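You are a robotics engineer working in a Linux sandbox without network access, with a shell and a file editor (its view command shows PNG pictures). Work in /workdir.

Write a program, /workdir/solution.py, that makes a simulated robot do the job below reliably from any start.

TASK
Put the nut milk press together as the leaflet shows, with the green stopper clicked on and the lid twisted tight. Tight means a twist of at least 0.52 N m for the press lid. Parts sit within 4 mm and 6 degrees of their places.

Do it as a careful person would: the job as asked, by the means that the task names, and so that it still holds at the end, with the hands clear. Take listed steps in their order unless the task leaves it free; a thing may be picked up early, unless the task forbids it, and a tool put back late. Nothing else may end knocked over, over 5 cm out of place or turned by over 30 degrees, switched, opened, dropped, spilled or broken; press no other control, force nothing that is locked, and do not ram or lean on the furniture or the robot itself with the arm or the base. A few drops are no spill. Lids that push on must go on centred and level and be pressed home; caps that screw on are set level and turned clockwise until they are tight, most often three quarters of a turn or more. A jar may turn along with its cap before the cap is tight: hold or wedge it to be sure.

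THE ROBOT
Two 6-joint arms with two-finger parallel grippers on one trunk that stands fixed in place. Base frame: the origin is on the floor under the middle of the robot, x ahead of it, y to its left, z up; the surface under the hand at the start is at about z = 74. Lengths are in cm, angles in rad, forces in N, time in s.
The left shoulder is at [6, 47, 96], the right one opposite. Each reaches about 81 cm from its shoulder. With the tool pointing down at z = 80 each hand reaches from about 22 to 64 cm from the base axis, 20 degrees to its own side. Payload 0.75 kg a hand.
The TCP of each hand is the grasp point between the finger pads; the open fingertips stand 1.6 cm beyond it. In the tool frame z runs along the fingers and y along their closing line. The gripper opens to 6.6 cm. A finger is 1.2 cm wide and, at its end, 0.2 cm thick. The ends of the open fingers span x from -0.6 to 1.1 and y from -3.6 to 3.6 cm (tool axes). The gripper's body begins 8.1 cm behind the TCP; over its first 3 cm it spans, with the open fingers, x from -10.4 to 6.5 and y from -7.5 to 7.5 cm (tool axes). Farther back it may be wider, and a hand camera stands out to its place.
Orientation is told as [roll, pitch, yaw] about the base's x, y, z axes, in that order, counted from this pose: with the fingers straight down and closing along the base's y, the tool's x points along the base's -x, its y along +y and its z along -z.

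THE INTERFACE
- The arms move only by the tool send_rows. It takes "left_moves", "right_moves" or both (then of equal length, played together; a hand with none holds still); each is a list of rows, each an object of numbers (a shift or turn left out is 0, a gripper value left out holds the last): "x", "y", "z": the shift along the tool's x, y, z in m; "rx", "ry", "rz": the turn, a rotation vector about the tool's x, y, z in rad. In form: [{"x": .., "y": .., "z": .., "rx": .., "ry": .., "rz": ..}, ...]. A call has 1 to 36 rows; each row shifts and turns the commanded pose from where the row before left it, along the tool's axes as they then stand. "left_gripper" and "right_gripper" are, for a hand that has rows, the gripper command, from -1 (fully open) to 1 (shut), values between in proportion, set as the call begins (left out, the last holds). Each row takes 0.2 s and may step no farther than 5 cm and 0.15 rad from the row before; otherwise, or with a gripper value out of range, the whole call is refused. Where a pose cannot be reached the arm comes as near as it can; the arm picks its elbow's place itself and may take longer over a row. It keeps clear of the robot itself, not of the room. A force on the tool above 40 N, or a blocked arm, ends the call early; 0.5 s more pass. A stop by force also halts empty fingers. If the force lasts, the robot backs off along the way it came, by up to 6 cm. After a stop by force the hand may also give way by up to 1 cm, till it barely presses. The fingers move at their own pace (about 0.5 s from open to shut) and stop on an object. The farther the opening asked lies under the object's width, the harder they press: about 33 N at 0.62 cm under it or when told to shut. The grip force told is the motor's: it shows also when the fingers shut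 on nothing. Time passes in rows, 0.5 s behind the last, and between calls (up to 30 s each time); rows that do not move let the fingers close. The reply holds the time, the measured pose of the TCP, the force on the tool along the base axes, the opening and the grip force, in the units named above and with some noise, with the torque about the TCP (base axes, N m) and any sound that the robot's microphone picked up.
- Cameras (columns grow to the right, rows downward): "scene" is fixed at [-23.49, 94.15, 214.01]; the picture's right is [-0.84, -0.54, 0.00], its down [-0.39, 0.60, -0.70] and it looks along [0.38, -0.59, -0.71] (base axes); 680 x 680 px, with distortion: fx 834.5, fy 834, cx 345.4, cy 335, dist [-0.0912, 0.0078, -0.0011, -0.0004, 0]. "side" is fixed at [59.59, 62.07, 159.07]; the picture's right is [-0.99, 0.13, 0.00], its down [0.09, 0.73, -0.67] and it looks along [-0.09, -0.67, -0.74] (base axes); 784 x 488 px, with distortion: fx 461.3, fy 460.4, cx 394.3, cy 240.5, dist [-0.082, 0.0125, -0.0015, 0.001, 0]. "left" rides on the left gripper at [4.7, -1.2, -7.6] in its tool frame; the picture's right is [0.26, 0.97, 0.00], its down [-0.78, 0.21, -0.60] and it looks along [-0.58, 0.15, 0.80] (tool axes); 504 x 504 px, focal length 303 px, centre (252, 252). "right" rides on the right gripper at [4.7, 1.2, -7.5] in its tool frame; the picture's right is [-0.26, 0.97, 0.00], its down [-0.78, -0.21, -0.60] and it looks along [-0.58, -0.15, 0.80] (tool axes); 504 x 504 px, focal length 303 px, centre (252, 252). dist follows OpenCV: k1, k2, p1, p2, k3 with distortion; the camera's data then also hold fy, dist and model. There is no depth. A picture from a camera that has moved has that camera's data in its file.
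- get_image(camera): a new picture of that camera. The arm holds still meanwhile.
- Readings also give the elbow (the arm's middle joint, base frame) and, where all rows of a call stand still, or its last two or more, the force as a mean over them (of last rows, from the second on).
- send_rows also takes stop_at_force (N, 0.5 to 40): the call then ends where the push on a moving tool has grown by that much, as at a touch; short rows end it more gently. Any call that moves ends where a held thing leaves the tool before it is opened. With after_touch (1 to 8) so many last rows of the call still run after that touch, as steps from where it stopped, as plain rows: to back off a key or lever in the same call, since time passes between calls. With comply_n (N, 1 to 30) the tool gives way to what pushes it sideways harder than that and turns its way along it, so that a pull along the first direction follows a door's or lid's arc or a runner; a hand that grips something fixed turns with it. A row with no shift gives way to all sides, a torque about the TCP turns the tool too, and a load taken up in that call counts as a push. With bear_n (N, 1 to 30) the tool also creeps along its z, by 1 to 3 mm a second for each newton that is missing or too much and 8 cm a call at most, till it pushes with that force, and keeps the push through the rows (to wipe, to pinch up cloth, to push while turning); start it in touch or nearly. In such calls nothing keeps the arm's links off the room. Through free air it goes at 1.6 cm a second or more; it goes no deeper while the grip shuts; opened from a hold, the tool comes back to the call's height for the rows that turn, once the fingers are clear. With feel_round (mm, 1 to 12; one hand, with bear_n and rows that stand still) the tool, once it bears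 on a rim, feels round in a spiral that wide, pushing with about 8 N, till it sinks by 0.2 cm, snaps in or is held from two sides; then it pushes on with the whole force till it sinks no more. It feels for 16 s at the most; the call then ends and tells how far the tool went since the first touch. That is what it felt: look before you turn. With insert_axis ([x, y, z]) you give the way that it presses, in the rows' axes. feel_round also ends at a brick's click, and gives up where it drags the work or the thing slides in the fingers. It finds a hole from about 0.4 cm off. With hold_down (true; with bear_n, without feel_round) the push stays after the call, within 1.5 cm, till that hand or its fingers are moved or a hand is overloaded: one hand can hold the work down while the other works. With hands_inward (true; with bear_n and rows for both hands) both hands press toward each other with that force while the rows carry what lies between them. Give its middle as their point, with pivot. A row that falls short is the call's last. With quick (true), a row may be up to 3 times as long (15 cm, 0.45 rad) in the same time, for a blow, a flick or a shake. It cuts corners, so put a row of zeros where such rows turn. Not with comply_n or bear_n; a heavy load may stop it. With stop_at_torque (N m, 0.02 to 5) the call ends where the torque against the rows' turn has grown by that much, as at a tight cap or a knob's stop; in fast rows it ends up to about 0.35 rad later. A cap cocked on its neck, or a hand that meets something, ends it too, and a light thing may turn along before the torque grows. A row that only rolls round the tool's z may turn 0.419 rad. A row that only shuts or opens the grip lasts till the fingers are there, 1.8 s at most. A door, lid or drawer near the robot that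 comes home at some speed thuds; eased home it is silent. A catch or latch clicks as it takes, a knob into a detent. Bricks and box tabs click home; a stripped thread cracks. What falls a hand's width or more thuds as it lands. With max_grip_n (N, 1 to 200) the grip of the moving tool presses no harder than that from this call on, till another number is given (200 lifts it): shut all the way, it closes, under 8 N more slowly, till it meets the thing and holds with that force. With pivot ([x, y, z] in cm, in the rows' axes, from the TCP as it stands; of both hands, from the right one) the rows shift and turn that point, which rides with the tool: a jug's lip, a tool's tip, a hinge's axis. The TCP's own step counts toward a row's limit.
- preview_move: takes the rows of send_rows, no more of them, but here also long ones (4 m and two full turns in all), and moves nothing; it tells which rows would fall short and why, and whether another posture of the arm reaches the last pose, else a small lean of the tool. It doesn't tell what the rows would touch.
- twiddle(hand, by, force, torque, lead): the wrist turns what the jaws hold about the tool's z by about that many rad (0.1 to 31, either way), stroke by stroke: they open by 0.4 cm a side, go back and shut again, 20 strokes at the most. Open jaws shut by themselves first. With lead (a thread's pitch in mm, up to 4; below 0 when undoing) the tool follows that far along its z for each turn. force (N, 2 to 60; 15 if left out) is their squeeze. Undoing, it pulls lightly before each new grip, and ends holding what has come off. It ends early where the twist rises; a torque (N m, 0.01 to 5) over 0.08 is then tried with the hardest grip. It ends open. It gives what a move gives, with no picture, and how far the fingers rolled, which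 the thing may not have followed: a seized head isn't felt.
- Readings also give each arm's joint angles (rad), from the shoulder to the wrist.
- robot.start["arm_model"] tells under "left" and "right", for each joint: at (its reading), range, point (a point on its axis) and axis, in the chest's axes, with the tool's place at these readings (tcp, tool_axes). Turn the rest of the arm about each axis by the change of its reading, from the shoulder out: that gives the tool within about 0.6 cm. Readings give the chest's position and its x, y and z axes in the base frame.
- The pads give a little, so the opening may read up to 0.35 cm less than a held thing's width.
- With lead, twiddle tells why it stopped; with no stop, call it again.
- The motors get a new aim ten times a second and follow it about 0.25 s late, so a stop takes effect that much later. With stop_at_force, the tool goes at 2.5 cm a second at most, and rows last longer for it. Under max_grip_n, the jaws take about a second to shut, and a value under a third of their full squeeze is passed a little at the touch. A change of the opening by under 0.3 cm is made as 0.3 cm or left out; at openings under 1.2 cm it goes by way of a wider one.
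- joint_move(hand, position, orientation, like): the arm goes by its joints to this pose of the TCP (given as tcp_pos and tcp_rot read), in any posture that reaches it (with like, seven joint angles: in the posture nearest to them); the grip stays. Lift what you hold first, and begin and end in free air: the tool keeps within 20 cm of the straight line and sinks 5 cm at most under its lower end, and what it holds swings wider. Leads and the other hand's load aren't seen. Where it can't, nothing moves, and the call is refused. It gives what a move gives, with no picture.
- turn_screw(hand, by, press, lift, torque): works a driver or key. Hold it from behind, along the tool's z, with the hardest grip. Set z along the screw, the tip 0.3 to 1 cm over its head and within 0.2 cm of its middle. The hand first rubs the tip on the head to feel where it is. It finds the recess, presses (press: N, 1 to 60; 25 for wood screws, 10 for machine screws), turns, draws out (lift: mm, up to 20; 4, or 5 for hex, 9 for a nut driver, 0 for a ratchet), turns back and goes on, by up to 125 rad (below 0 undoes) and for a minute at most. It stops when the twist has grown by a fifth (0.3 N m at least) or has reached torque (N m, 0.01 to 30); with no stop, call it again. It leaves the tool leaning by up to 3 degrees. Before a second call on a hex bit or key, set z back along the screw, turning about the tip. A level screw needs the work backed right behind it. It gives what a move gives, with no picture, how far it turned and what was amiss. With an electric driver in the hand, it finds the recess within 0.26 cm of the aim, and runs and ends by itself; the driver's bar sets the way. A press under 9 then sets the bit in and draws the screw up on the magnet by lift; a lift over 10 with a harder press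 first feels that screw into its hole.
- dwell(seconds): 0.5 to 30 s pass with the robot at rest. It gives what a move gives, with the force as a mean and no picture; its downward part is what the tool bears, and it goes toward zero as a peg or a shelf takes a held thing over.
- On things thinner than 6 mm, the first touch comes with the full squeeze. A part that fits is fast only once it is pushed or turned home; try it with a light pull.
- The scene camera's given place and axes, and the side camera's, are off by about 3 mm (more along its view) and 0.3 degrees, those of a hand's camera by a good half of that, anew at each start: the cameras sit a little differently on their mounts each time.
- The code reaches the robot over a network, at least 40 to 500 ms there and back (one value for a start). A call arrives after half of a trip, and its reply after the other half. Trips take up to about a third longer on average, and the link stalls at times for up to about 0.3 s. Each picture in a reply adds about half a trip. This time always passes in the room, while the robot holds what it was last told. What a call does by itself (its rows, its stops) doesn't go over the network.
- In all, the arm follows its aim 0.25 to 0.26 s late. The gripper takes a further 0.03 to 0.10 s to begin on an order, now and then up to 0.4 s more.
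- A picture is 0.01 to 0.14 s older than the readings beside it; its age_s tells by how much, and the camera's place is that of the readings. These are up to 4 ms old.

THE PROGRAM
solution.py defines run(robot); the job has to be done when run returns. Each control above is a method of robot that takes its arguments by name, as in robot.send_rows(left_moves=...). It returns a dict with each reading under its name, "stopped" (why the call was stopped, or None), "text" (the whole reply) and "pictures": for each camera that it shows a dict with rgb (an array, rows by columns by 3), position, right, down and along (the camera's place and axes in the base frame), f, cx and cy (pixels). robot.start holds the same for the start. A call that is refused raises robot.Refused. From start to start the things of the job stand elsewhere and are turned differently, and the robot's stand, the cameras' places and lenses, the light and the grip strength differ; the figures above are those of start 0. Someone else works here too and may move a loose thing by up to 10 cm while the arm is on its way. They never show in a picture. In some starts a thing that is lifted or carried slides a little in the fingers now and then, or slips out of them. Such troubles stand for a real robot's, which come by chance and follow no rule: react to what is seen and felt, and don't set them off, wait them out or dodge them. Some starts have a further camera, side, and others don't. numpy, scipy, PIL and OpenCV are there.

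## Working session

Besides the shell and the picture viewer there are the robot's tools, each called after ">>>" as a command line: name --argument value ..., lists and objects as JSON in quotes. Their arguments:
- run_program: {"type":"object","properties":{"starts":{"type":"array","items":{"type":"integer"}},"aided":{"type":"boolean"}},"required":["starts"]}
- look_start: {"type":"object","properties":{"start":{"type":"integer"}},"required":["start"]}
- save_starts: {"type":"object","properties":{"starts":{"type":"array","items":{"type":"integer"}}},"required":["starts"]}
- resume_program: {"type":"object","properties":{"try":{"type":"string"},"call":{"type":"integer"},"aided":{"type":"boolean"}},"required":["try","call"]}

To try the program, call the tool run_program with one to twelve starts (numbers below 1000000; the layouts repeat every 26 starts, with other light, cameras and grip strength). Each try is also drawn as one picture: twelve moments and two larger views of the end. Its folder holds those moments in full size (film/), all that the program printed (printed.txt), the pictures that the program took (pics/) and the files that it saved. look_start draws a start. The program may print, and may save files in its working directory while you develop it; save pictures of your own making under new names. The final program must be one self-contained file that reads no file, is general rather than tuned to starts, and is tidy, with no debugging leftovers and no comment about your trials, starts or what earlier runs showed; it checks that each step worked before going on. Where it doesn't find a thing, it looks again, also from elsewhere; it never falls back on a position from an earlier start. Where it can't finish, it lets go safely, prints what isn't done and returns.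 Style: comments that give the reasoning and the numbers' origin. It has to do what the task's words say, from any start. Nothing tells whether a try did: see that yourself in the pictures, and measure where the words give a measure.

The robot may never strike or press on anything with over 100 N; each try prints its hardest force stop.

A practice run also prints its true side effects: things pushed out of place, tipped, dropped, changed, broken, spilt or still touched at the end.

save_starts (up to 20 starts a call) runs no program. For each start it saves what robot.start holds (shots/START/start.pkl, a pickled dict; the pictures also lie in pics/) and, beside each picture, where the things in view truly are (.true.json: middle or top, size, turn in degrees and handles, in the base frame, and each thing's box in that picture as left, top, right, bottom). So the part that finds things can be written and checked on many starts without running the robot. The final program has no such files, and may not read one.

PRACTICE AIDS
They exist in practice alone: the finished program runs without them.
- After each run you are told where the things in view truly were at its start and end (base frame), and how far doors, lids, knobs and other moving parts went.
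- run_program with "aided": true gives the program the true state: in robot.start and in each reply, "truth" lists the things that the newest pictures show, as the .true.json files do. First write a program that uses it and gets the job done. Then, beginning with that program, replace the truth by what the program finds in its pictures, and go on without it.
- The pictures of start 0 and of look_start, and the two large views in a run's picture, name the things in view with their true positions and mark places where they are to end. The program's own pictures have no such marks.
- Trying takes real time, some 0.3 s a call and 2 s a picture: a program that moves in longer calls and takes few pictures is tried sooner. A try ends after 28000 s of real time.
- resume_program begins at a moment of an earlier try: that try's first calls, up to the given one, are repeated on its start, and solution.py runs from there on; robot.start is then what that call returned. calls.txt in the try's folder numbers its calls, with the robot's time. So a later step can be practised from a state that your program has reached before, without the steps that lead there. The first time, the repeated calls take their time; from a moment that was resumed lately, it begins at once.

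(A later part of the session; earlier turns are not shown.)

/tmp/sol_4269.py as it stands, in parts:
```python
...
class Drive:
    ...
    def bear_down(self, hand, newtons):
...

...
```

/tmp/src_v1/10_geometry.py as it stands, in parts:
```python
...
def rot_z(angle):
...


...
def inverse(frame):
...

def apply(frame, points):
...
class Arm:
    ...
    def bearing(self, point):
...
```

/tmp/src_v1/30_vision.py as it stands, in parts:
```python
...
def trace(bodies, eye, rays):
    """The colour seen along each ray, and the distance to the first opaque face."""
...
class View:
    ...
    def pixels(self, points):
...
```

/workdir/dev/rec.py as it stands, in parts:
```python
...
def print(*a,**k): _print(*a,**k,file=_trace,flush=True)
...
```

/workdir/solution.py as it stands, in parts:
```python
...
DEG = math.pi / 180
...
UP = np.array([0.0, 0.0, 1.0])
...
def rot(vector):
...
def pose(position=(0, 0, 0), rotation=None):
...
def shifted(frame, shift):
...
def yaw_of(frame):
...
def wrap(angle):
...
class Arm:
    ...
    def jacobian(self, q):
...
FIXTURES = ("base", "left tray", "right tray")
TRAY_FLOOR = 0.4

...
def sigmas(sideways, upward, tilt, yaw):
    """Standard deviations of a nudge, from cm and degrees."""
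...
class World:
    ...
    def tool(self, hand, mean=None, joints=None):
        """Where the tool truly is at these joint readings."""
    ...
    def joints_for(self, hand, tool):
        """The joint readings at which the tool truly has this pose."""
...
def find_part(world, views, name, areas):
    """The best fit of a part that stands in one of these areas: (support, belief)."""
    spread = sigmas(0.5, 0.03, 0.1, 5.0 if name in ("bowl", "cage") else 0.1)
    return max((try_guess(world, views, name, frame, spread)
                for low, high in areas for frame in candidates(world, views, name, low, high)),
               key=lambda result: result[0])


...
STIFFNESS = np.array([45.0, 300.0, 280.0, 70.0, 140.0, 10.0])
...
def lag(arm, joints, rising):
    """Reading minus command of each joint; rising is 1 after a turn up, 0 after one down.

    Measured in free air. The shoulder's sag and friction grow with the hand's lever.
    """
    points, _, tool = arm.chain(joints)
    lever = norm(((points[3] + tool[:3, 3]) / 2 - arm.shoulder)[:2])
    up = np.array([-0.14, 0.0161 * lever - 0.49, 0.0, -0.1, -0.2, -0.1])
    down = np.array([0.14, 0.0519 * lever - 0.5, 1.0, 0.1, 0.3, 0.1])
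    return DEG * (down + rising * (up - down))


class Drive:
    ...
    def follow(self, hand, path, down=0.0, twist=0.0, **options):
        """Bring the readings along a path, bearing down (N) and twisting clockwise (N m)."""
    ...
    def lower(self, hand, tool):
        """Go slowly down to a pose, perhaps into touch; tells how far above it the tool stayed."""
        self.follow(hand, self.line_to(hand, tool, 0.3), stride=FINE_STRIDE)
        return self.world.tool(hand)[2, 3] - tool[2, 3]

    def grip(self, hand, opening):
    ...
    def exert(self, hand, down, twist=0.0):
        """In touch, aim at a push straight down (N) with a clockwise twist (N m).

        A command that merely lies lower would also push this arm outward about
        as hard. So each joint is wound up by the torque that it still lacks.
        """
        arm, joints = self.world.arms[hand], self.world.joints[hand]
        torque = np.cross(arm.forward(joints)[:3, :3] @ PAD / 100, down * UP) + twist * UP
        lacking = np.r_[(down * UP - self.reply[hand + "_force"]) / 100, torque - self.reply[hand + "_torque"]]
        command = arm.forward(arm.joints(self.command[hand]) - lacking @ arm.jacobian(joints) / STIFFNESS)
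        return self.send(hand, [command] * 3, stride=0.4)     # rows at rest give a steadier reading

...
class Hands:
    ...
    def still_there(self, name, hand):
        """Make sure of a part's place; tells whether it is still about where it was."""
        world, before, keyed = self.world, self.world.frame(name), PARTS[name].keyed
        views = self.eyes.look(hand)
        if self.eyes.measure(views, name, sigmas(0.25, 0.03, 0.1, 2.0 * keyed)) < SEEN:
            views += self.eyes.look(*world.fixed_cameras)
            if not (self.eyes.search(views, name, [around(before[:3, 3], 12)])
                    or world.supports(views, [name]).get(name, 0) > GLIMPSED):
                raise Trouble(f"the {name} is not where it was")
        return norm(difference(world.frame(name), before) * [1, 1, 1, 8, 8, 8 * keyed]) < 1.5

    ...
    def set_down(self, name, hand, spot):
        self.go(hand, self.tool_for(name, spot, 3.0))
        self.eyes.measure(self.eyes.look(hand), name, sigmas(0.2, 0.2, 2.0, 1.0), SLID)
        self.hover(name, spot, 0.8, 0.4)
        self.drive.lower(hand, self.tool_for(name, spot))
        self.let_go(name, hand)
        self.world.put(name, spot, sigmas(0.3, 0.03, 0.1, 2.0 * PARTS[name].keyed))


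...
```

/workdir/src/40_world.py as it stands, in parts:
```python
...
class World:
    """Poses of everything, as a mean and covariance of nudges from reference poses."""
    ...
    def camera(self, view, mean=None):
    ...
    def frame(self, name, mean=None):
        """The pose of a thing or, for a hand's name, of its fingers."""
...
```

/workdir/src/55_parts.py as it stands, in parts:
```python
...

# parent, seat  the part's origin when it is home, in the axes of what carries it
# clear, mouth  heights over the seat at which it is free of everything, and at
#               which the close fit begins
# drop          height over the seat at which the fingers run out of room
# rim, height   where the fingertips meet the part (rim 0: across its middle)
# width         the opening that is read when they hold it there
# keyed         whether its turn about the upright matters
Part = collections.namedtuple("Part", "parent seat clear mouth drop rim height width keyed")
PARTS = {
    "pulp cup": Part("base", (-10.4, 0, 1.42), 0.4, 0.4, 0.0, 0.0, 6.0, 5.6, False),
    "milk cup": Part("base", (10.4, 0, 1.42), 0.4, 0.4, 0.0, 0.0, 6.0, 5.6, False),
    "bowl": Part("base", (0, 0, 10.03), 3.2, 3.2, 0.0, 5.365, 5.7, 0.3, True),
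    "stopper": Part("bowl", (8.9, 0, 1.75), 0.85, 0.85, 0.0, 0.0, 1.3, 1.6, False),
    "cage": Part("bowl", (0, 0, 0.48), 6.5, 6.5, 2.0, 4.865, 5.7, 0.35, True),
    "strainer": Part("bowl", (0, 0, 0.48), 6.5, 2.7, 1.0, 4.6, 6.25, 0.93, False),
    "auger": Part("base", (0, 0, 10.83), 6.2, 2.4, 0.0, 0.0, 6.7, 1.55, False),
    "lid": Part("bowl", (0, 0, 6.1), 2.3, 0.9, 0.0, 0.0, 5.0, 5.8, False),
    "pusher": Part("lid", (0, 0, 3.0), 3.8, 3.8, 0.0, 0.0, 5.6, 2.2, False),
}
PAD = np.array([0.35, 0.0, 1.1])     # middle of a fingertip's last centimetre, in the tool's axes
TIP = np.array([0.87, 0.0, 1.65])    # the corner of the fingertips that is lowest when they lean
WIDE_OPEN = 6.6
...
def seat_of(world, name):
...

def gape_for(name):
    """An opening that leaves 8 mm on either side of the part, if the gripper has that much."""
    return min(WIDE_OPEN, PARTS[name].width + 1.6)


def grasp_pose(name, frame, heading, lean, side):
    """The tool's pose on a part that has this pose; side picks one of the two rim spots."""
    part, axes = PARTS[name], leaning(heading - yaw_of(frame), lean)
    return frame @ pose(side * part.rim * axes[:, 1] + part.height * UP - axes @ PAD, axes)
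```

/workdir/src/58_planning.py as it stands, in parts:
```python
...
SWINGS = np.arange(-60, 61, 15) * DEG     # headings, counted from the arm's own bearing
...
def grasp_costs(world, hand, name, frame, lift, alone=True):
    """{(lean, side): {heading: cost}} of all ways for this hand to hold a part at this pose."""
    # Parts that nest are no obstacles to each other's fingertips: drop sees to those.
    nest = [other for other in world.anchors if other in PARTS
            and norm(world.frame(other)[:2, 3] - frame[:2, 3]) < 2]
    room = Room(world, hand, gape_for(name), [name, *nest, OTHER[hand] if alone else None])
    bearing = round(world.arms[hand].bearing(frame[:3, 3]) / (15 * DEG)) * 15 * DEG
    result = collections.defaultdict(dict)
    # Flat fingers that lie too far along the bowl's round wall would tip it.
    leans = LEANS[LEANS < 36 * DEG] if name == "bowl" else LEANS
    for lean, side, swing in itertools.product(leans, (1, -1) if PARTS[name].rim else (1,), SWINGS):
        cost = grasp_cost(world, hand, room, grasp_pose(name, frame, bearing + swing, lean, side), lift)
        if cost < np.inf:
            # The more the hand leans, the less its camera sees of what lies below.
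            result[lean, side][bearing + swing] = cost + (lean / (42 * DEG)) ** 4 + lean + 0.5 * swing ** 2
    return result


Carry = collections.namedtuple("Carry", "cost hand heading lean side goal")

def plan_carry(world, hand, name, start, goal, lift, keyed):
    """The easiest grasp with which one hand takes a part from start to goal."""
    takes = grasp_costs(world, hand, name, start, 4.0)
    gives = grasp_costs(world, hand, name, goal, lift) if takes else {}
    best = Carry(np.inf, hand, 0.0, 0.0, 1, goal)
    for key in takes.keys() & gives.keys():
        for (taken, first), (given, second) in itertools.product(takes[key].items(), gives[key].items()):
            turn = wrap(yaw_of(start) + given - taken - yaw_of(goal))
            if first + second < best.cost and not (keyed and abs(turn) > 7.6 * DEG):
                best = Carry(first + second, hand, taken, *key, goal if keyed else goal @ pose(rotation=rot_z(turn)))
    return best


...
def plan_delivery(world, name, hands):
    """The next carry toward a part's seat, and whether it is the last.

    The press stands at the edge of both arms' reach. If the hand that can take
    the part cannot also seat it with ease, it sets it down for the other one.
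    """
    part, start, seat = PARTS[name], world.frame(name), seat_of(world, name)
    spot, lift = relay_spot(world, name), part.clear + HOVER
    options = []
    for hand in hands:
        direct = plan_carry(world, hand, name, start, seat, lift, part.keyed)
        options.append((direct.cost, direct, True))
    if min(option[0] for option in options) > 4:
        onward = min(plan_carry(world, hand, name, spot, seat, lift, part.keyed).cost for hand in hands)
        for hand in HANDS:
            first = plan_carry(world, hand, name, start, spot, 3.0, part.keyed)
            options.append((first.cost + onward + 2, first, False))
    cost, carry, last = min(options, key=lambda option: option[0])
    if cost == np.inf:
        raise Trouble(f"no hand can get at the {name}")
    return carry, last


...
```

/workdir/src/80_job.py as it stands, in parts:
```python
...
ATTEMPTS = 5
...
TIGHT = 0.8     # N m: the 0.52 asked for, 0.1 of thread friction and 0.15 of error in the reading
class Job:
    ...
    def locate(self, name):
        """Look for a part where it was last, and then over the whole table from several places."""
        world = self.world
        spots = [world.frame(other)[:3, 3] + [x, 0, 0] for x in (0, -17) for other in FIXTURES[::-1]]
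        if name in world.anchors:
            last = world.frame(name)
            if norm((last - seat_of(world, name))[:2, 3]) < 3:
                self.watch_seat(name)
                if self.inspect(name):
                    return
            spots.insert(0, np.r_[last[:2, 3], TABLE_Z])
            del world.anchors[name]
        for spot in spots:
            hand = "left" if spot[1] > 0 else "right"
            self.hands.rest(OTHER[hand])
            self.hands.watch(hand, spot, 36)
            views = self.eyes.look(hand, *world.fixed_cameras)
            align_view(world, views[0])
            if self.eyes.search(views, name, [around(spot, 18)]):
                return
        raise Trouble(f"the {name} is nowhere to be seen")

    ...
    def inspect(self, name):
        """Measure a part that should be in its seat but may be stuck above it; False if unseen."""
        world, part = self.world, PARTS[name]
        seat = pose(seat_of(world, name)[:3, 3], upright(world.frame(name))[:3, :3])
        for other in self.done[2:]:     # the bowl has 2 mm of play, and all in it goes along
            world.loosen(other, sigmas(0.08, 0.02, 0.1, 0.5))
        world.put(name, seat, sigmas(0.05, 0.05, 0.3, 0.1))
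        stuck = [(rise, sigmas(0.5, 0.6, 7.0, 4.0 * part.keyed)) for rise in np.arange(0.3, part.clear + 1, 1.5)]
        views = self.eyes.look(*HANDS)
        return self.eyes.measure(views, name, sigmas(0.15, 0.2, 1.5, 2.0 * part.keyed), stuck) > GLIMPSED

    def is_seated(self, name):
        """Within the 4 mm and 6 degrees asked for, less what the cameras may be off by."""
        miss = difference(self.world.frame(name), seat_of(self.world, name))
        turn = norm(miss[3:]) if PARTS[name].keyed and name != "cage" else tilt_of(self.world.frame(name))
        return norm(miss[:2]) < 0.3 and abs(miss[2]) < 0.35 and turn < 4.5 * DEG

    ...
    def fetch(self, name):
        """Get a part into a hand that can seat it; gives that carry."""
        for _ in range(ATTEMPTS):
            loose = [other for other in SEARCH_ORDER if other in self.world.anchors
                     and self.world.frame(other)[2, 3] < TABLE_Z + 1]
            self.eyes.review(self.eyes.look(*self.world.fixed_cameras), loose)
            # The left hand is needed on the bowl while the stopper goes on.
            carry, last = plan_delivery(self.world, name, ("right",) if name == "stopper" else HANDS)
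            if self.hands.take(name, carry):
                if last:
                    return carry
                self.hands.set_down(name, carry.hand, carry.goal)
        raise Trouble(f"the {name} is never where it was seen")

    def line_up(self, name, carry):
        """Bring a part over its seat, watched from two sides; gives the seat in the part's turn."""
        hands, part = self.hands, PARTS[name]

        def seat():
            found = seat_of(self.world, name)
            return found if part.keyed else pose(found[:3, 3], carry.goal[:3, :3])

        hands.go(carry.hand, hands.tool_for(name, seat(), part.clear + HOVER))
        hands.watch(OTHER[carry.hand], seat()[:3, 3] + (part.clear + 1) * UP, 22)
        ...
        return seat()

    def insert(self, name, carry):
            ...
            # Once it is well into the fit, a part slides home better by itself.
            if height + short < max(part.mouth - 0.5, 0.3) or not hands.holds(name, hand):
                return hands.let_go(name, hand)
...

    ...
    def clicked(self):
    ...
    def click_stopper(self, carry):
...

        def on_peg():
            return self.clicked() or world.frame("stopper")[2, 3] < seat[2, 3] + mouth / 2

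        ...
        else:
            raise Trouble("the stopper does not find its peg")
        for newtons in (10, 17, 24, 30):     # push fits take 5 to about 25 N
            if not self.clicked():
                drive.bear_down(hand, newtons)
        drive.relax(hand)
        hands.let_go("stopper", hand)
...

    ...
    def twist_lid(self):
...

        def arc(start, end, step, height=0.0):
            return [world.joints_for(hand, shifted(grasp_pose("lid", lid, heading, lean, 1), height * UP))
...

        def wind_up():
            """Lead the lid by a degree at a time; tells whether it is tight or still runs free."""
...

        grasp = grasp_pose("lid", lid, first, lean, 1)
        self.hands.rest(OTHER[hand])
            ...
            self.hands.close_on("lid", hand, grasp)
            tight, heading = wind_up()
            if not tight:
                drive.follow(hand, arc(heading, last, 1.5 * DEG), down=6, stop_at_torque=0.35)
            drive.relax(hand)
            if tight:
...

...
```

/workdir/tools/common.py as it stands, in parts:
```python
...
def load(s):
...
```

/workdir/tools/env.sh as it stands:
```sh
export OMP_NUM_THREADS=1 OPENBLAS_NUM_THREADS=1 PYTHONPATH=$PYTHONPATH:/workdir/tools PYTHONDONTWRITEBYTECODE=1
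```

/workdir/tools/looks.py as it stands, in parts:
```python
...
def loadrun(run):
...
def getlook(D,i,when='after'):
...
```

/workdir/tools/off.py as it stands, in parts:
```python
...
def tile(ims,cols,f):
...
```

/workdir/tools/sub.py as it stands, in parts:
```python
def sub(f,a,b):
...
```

```bash
cd /workdir && . tools/env.sh && python3 tools/calls.py 016_start0 298 315 auger | cut -c1-120; grep -h "SEAT auger" runs/*/trace.txt | cut -c1-150; python3 - <<'E'
import pickle,glob
for f in sorted(glob.glob('/workdir/runs/*/log.pkl')):
    D=pickle.load(open(f,'rb')); L=D['log'] if isinstance(D,dict) else []
    T=[(t['centre'],t['yaw']) for k,a,r in L for t in r.get('truth',[]) if t['name']=='auger' and t['centre'][2]>85]
    if T: print(f[14:24],T[-3:])
E
```

```text
298 r 4 [ 55.37  -7.1  100.43] [  2.9 -31.2  41.1] F [ 6.5  4.1 -0.5] w 1.51
299   pic left [([55.7, -7.0, 96.2], -65.0, 0)]
300   pic right [([55.7, -7.0, 96.2], -65.0, 0)]
301 r 17 [55.28 -7.27 95.29] [  3.2 -30.8  40.6] F [ 0.4 -0.3 -0.1] w 1.51
302 r 12 [55.17 -6.99 95.29] [  3.2 -31.1  40.6] F [ 0.7  0.2 -0.6] w 1.51
303 r 12 [55.47 -7.42 95.73] [  3.1 -30.9  40.6] F [ 0.5  0.2 -0.1] w 1.51
304 r 12 [55.08 -6.86 95.68] [  3.5 -31.1  40.6] F [-3.2 -2.1 -1.6] w 1.51
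305 r 12 [55.51 -7.43 95.74] [  3.  -31.3  40.6] F [ 0.6 -0.4 -0.6] w 1.51
306 r 12 [55.01 -6.98 95.45] [  3.1 -31.   40.8] F [ 1.4 -0.4  0.2] w 1.51
307 r 4 [55.35 -7.17 94.68] [  3.1 -31.1  40.8] F [-0.3  1.2  2.1] w 1.51
308 r 4 [55.63 -6.9  94.61] [  3.2 -32.7  40.8] F [-1.3  1.   8.9] w 1.49
309 r 2 [55.69 -6.86 94.59] [  3.1 -33.   40.8] F [ 0.3  0.3 11.2] w 1.49
310 r 1 [55.67 -6.83 94.51] [  3.4 -32.9  40.6] F [-1.4  0.4  7.1] w 2.59 right_gripper=0.23
311 r 5 [55.9  -6.61 99.11] [  3.5 -33.8  40.9] F [5.5 3.7 1. ] w 2.59
312 r 4 [ 50.65 -11.89 100.06] [  3.1 -33.1  40.8] F [3.9 3.  0.3] w 2.59
313 r 1 [ 50.47 -12.    99.94] [  3.2 -32.7  40.9] F [ 0.4  0.4 -1.7] w 6.59 right_gripper=-1.0
314   pic left [([55.5, -7.0, 88.6], -92.0, 0)]
315   pic right [([55.5, -7.0, 88.6], -92.0, 0)]
  SEAT auger True [0.   0.03 0.06] true [55.5, -7.0, 88.6]
009_start4 [([55.5, 3.0, 88.6], -33.0), ([55.5, 3.0, 88.6], -33.0), ([55.5, 3.0, 88.6], -33.0)]Traceback (most recent call last):
  File "<stdin>", line 3, in <module>
KeyError: 'log'
```

```bash
cd /workdir && . tools/env.sh && ls pics | head -30; cat > /tmp/t.py <<'E'
from crops import *
ims=[]
def spot(w,v,p,r,size=330):
    c=v.pixels(apply(inverse(w.camera(v)),p)); rr=int(r*303/norm(apply(inverse(w.camera(v)),p)))
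    return cv2.resize(cv2.getRectSubPix(v.rgb[...,::-1].copy(),(2*rr,2*rr),tuple(map(float,c))),(size,size),interpolation=cv2.INTER_CUBIC)[::-1,::-1]
D=loadrun('016_start0')
for i in (54,60):
    w,V,L=getlook(D,i); ims.append(spot(w,V[1],apply(w.frame('base'),[0,0,13]),2.5 if i==54 else 6.5))
for i in (61,63,65):
    w,V,L=getlook(D,i); ims.append(spot(w,V[0],apply(w.frame('auger'),[0,0,4]),5))
w,V,L=getlook(D,59); ims.append(spot(w,V[0],apply(w.frame('strainer'),[0,0,3]),6))
tile(ims,3,'/tmp/o.png')
E
python3 /tmp/t.py
```

```text
(no output)
```

View /tmp/o.png

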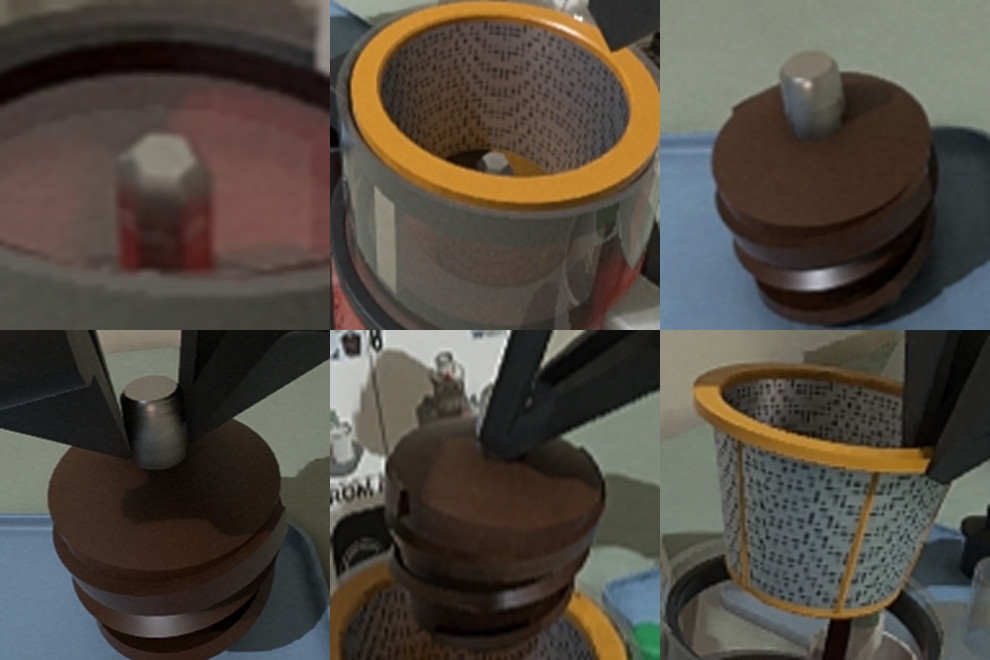

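```bash
cd /workdir && . tools/env.sh && cat > /tmp/t.py <<'E'
from looks import *
import re
for d in sorted(glob.glob('/workdir/runs/01[56]*')):
    D=pickle.load(open(d+'/log.pkl','rb')); w=World(D['start']); cnt=collections.Counter()
    for m in re.finditer(r'\[(\d+)\] settle x(\d+) \[(.*?)\]',open(d+'/trace.txt').read()):
        c,n=int(m[1]),int(m[2]); miss=np.array(m[3].split(),float); cnt[n]+=1
        if n<3: continue
        h='left' if 'left_moves' in D['log'][c-1][1] else 'right'
        P=np.array([D['log'][i-1][2][h+'_tcp_pos'] for i in range(c-n+1,c+1)]); E=(P-P[-1]+miss)@rot_z(w.arms[h].bearing(P[-1]))
        if n>3: print(d[14:],c,h[0],'tan',E[:,1],'rad',E[:,0],'z',E[:,2])
    print(sorted(cnt.items()))
E
python3 /tmp/t.py | sed 's/  */ /g; s/0\././g'
```

```text
015_start0 118 r tan [ .08 -.04 .11 -.18 .2 -.29] rad [ .02 -.12 .02 -.03 -.01 -.05] z [-.24 .45 .32 -.01 .1 -.12]
015_start0 183 r tan [-.01 -.07 .1 .03 -.07 .25] rad [-.01 .15 .23 .03 .13 -.09] z [ .84 .59 .51 .57 -.1 -.74]
015_start0 193 r tan [ .08 -.07 .21 -.11 .12] rad [-.15 -.07 -.08 .15 -.02] z [ .45 .09 -.05 .03 -.11]
015_start0 252 r tan [.48 .36 .36 .33 .34 .35] rad [-.11 .03 -.1 -.06 . -.05] z [ .46 .15 -.12 -.07 .08 -.05]
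015_start0 263 r tan [.43 .39 .39 .32 .33 .29] rad [-.1 -. .01 .07 -.09 -.1 ] z [ .61 .46 .34 .04 -.04 -.18]
015_start0 274 r tan [.33 .31 .28 .29 .26 .26] rad [-.1 .01 -.03 -.02 .02 -. ] z [ .37 .63 .26 .1 .07 -.01]
015_start0 285 r tan [.23 .11 .16 .16 .16 .14] rad [-.09 .1 .01 -.02 -.01 . ] z [.1 .58 .27 .32 .06 .13]
015_start0 296 r tan [.19 .11 .14 .18 .17 .12] rad [-.04 .05 .08 -.06 -. .07] z [.32 .33 .36 .21 .04 .13]
015_start0 324 r tan [-.02 .05 -.07 -.01 -.03 -.04] rad [.75 .8 .43 .57 .65 .49] z [1.12 1.09 1.08 1.05 1. .82]
[(1, 21), (2, 3), (3, 3), (5, 1), (6, 8)]
015_start1 60 r tan [-.11 -.06 -.07 .02] rad [-.07 .12 .1 .11] z [.03 .02 .05 .16]
015_start1 184 r tan [-.03 -.06 -.01 -.06] rad [ .06 -.12 .09 -.05] z [ .22 -.45 .27 .02]
015_start1 204 r tan [-.05 -.05 .15 -.06] rad [-.21 -.2 -.02 -.04] z [ .06 -.09 .01 -.18]
015_start1 215 r tan [ .25 .01 .04 -.11] rad [ .02 -.09 -.1 .02] z [-.08 -.18 -.12 -.03]
015_start1 299 r tan [ .02 .13 -.11 .07] rad [-.17 -.08 -.01 -.03] z [-.41 .06 -.17 -.06]
015_start1 312 r tan [ 2.43 .38 -.11 .16 -.1 .14] rad [-.03 -.03 -.06 -.02 .08 -.07] z [-.32 .21 -.3 .19 .1 -.24]
015_start1 324 r tan [1.97 .44 .09 .13 .13] rad [-.26 .13 -.12 . .03] z [ .34 -.2 -.23 .14 .09]
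015_start1 381 r tan [ .04 .16 -.11 .11 -.23 .06] rad [-.06 -.02 -.03 -.09 .04 -.05] z [-.71 .49 .04 -. -.05 .09]
015_start1 392 r tan [2.03 .08 .18 .03] rad [-.03 -.12 -. .03] z [-.29 -.34 .03 -.01]
015_start1 462 r tan [.23 .19 .23 .26 .3 .25] rad [-.03 .04 .03 .03 -.01 .03] z [-.27 -.07 -.03 .04 . .12]
015_start1 473 r tan [.24 .11 .15 .1 .14 .11] rad [-.14 .07 .09 .08 .1 .14] z [-.38 .34 .39 .54 .64 .44]
015_start1 483 r tan [.08 .08 .04 .1 .11] rad [-.05 .02 .11 .14 .07] z [.53 .63 .64 .34 .24]
015_start1 493 r tan [ .09 -.1 .03 -.03 .02] rad [-.1 .11 .12 .17 .09] z [.37 .7 .56 .41 .32]
015_start1 502 r tan [ .17 -.01 -.04 .03] rad [-.14 .11 .13 .05] z [.08 .68 .63 .35]
015_start1 517 r tan [-.14 .11 .03 .02 .08 .06] rad [.55 .42 .6 .38 .4 .27] z [.99 .94 .92 .89 .85 .79]
[(1, 33), (2, 7), (3, 3), (4, 7), (5, 3), (6, 5)]
015_start2 36 l tan [ .02 -.03 .08 .01] rad [-.07 .03 .14 -.05] z [-.2 .03 .14 .14]
015_start2 97 l tan [ .02 -.04 -.15 .08 -.04] rad [-.01 -.14 -.07 -.07 -.09] z [ .31 -.49 .21 -.24 -.2 ]
015_start2 234 r tan [-.02 .2 -.14 .09] rad [-.06 .07 .09 -.01] z [-.28 .01 . .04]
[(1, 18), (2, 5), (3, 2), (4, 2), (5, 1)]
015_start3 135 r tan [-.13 .09 -.17 .18] rad [ .19 .16 -.03 -.11] z [ .03 .13 -.03 -.09]
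015_start3 159 r tan [-.05 .13 -.19 .12 -.09] rad [-.27 .29 -.04 .07 -.05] z [-.25 .25 .07 -.02 .05]
015_start3 229 r tan [.45 .37 .46 .42 .39 .36] rad [ .23 .19 -.05 -.04 -.01 -. ] z [ .93 .56 .09 .01 .03 -.02]
015_start3 240 r tan [.37 .31 .26 .27 .36 .4 ] rad [-.23 -.01 .02 .15 .09 .22] z [-.32 .03 .36 .8 .77 .65]
015_start3 251 r tan [.46 .27 .22 .22 .22 .36] rad [-.04 .02 .08 .09 .2 .05] z [-.04 .15 .64 .72 .78 .5 ]
015_start3 262 r tan [.37 .13 .13 .14 .15 .22] rad [-.04 .07 .04 .04 .12 .1 ] z [-.01 .45 .49 .49 .57 .41]
015_start3 294 r tan [-.07 -.08 -.08 -.04 -.01] rad [.38 .41 .31 .4 .21] z [.86 .83 .79 .69 .49]
[(1, 17), (2, 5), (3, 4), (4, 1), (5, 2), (6, 4)]
016_start0 34 l tan [-.04 -.18 .12 -.08] rad [-.27 .19 .03 -.03] z [-.38 .35 .15 -.09]
016_start0 67 r tan [-.01 -.03 .05 -.03 .08 -.24] rad [-.14 .2 -.13 -.25 .18 .21] z [-.15 -. -.1 -.31 .15 .17]
016_start0 124 r tan [-.08 -.01 .09 -. -.18 .02] rad [-.12 -.08 .03 -.11 .07 .06] z [-.33 -.12 .18 -.27 .03 .22]
016_start0 231 r tan [ .16 -.18 .2 -.12] rad [-.29 -.01 -.03 .08] z [-.06 .05 -.01 .06]
016_start0 306 r tan [-.08 .21 -.32 .36 -.35 .32] rad [-.09 . -.04 .01 -.01 -.12] z [-.31 -.31 .13 .08 .14 -.15]
[(1, 38), (2, 7), (3, 2), (4, 2), (6, 3)]
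016_start1 110 l tan [.04 .08 .12 .01] rad [-.28 .16 .14 .03] z [-.45 .03 .14 .08]
016_start1 293 l tan [-.11 .15 -.08 . ] rad [-.07 .17 -.06 -.01] z [-.01 -. -.08 -.07]
[(1, 21), (2, 3), (3, 3), (4, 2)]
016_start2 34 l tan [ .07 -.04 .12 -.06] rad [-.09 .09 .1 -.06] z [-.08 .23 .03 -.1 ]
[(1, 16), (2, 5), (3, 4), (4, 1)]
016_start3 133 r tan [-.18 .02 -.23 .16] rad [ .19 .16 .22 -.1 ] z [ .07 .23 .09 -.03]
016_start3 215 r tan [ .1 -.24 .33 -.17 .02] rad [-.09 .09 .05 -.13 .08] z [-.1 .05 -.1 .1 -.02]
[(1, 28), (2, 7), (3, 3), (4, 1), (5, 1)]
```

```bash
cd /workdir && . tools/env.sh && python3 - <<'E'
from sub import sub
sub('60','np.array([-0.14, 0.0161','np.array([-0.07, 0.0161')
sub('60','np.array([0.14, 0.0519','np.array([0.07, 0.0519')
sub('60','''        as hard. So each joint is wound up by the torque that it still lacks.''','''        as hard. So each joint is wound up by most of the torque that it still lacks.''')
sub('60','''- lacking @ arm.jacobian(joints) / STIFFNESS)''','''- 0.8 * lacking @ arm.jacobian(joints) / STIFFNESS)''')
sub('60','''        return self.world.tool(hand)[2, 3] - tool[2, 3]
''','''        short = self.world.tool(hand)[2, 3] - tool[2, 3]
        self.command[hand] = shifted(self.command[hand], min(0, short) * UP)     # no touch causes an overshoot
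        return short
''')
s=open('src/55_parts.py').read()
a=s.index('# parent, seat'); b=s.index('PAD = ')
s=s[:a]+'''# parent, seat  the part's origin when it is home, in the axes of what carries it
# clear, mouth  heights over the seat at which it is free of everything, and at
#               which the close fit begins
# caught, drop  heights over the seat below which the fit guides it, and at which
#               the fingers run out of room
# rim, height   where the fingertips meet the part (rim 0: across its middle)
# width         the opening that is read when they hold it there
# keyed         the turn about the upright, in degrees, after which it fits again (0: any)
Part = collections.namedtuple("Part", "parent seat clear mouth caught drop rim height width keyed")
PARTS = {
    "pulp cup": Part("base", (-10.4, 0, 1.42), 0.4, 0.4, 0.3, 0.0, 0.0, 6.0, 5.6, 0),
    "milk cup": Part("base", (10.4, 0, 1.42), 0.4, 0.4, 0.3, 0.0, 0.0, 6.0, 5.6, 0),
    "bowl": Part("base", (0, 0, 10.03), 3.2, 3.2, 2.7, 0.0, 5.365, 5.6, 0.3, 360),
    "stopper": Part("bowl", (8.9, 0, 1.75), 0.85, 0.85, 0.42, 0.0, 0.0, 1.3, 1.6, 0),
    "cage": Part("bowl", (0, 0, 0.48), 6.5, 6.5, 6.0, 2.2, 4.865, 5.3, 0.35, 360),
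    "strainer": Part("bowl", (0, 0, 0.48), 6.5, 2.9, 2.5, 2.0, 4.45, 5.6, 0.8, 0),
    "auger": Part("base", (0, 0, 10.83), 6.2, 2.4, 1.4, 0.0, 0.0, 6.65, 1.55, 60),
    "lid": Part("bowl", (0, 0, 6.1), 2.3, 0.9, 0.4, 0.0, 0.0, 5.0, 5.8, 0),
    "pusher": Part("lid", (0, 0, 3.0), 3.8, 3.8, 3.3, 0.0, 0.0, 5.6, 2.2, 0),
}
'''+s[b:]
open('src/55_parts.py','w').write(s)
sub('55','''    return frame @ pose(side * part.rim * axes[:, 1] + part.height * UP - axes @ PAD, axes)''',
'''    spot = side * part.rim * axes[:, 1] + part.height * UP
    if name == "strainer":     # the inner finger has to lie flat on the cone
        axes = rot(side * 13 * DEG * np.cross(UP, axes[:, 1])) @ axes
    return frame @ pose(spot - axes @ PAD, axes)''')
sub('58','''def plan_carry(world, hand, name, start, goal, lift, keyed):''','''def plan_carry(world, hand, name, start, goal, lift):''')
sub('58','''            turn = wrap(yaw_of(start) + given - taken - yaw_of(goal))
            if first + second < best.cost and not (keyed and abs(turn) > 7.6 * DEG):
                best = Carry(first + second, hand, taken, *key, goal if keyed else goal @ pose(rotation=rot_z(turn)))
''','''            turn = yaw_of(start) + given - taken - yaw_of(goal)
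            fitting = round(turn / period) * period
            if first + second < best.cost and abs(turn - fitting) < 7.6 * DEG:     # half a step of SWINGS
                best = Carry(first + second, hand, taken, *key, goal @ pose(rotation=rot_z(fitting)))
''')
sub('58','''    best = Carry(np.inf, hand, 0.0, 0.0, 1, goal)
''','''    best, period = Carry(np.inf, hand, 0.0, 0.0, 1, goal), (PARTS[name].keyed or 1) * DEG
''')
s=open('src/58_planning.py').read().replace(', part.keyed)',')'); open('src/58_planning.py','w').write(s)
sub('55','''def gape_for(name):''','''def doubt(name, sideways, upward, tilt, yaw):
    """A spread for a part's pose. A round part's turn does not show, so it is left as it is."""
    return sigmas(sideways, upward, tilt, yaw if name in NOT_ROUND else 0.1)


def gape_for(name):''')
sub('25','''TRAY_FLOOR = 0.4''','''NOT_ROUND = ("bowl", "cage")
TRAY_FLOOR = 0.4''')
sub('50','''sigmas(0.5, 0.03, 0.1, 5.0 if name in ("bowl", "cage") else 0.1)''','''doubt(name, 0.5, 0.03, 0.1, 5.0)''')
sub('75','''        world, before, keyed = self.world, self.world.frame(name), PARTS[name].keyed''','''        world, before = self.world, self.world.frame(name)''')
sub('75','''sigmas(0.25, 0.03, 0.1, 2.0 * keyed)''','''doubt(name, 0.25, 0.03, 0.1, 2.0)''')
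sub('75','''8, 8, 8 * keyed])''','''8, 8, 8 * (name in NOT_ROUND)])''')
sub('75','''sigmas(0.3, 0.03, 0.1, 2.0 * PARTS[name].keyed)''','''doubt(name, 0.3, 0.03, 0.1, 2.0)''')
sub('80','''sigmas(0.5, 0.6, 7.0, 4.0 * part.keyed)''','''doubt(name, 0.5, 0.6, 7.0, 4.0)''')
sub('80','''sigmas(0.15, 0.2, 1.5, 2.0 * part.keyed)''','''doubt(name, 0.15, 0.2, 1.5, 2.0)''')
sub('80','''if PARTS[name].keyed and name != "cage" else''','''if name == "bowl" else''')
sub('80','''    def line_up(self, name, carry):''','''    def line_up(self, name, carry, turn=0.0):''')
sub('80','''            found = seat_of(self.world, name)
            return found if part.keyed else pose(found[:3, 3], carry.goal[:3, :3])
''','''            return pose(seat_of(self.world, name)[:3, 3], rot_z(turn) @ carry.goal[:3, :3])
''')
sub('80','''        for _ in range(ATTEMPTS):
            seat = self.line_up(name, carry)
''','''        for turn in (0, 20, -20, 10, -10):     # the auger's hidden socket has to meet a six-sided shaft
            seat = self.line_up(name, carry, turn * DEG * (name == "auger"))
''')
sub('80','''max(part.mouth - 0.5, 0.3) or''','''part.caught or''')
sub('80','''seat[2, 3] + mouth / 2''','''seat[2, 3] + PARTS["stopper"].caught''')
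sub('80','''        for newtons in (10, 17, 24, 30):     # push fits take 5 to about 25 N
            if not self.clicked():
                drive.bear_down(hand, newtons)
''','''        for newtons in (6, 10, 14, 18, 22, 25, 28, 31, 33, 34):     # push fits take up to about 25 N
            slid = norm((world.frame("stopper") - seat)[:3, 3]) > 0.7
            if self.clicked() or slid or not drive.exert(hand, newtons):
                break
''')
s=open('src/80_job.py').read()
a=s.index('        def arc(start'); b=s.index('        grasp = grasp_pose("lid"')
s=s[:a]+'''        def is_tight():
            """Twist harder step by step; a lid that still runs free gives way instead."""
            for count in range(14):
                drive.exert(hand, 8, max(0.0, drive.reply[hand + "_torque"][2]) + 0.25)
                twist = drive.reply[hand + "_torque"][2]
                if twist > TIGHT or (count >= 2 and twist < 0.25):
                    break
            return twist > TIGHT

        def stroke():
            across = world.tool(hand)[:3, 1]
            headings = np.arange(math.atan2(-across[0], across[1]), last, -1.5 * DEG)
            drive.follow(hand, [world.joints_for(hand, grasp_pose("lid", lid, heading, lean, 1))
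                                for heading in (*headings, last)], down=6, stop_at_torque=0.35)

'''+s[b:]
open('src/80_job.py','w').write(s)
sub('80','''            tight, heading = wind_up()
            if not tight:
                drive.follow(hand, arc(heading, last, 1.5 * DEG), down=6, stop_at_torque=0.35)
''','''            tight = is_tight()
            if not tight:
                stroke()
''')
sub('80','''            del world.anchors[name]
        for spot in spots:''','''        for spot in spots:''')
E
cat > /tmp/t.py <<'E'
from off import *
for side in (1,-1):
    T=grasp_pose('strainer',np.eye(4),0,25*DEG,side); print(T[:3,2],apply(T,TIP),apply(T,[0,0,-3]))
E
python3 /tmp/t.py; echo '{}' > dev/cfg.json; tools/build.sh solution.py dev/rec.py; python3 -m pyflakes solution.py 2>&1 | head -5
```

```text
[ 0.42 -0.2  -0.88] [-0.24  4.29  4.9 ] [-1.42  5.32  9.36]
[ 0.42  0.2  -0.88] [-0.24 -4.29  4.9 ] [-1.42 -5.32  9.36]
python3.13: No module named pyflakes
```

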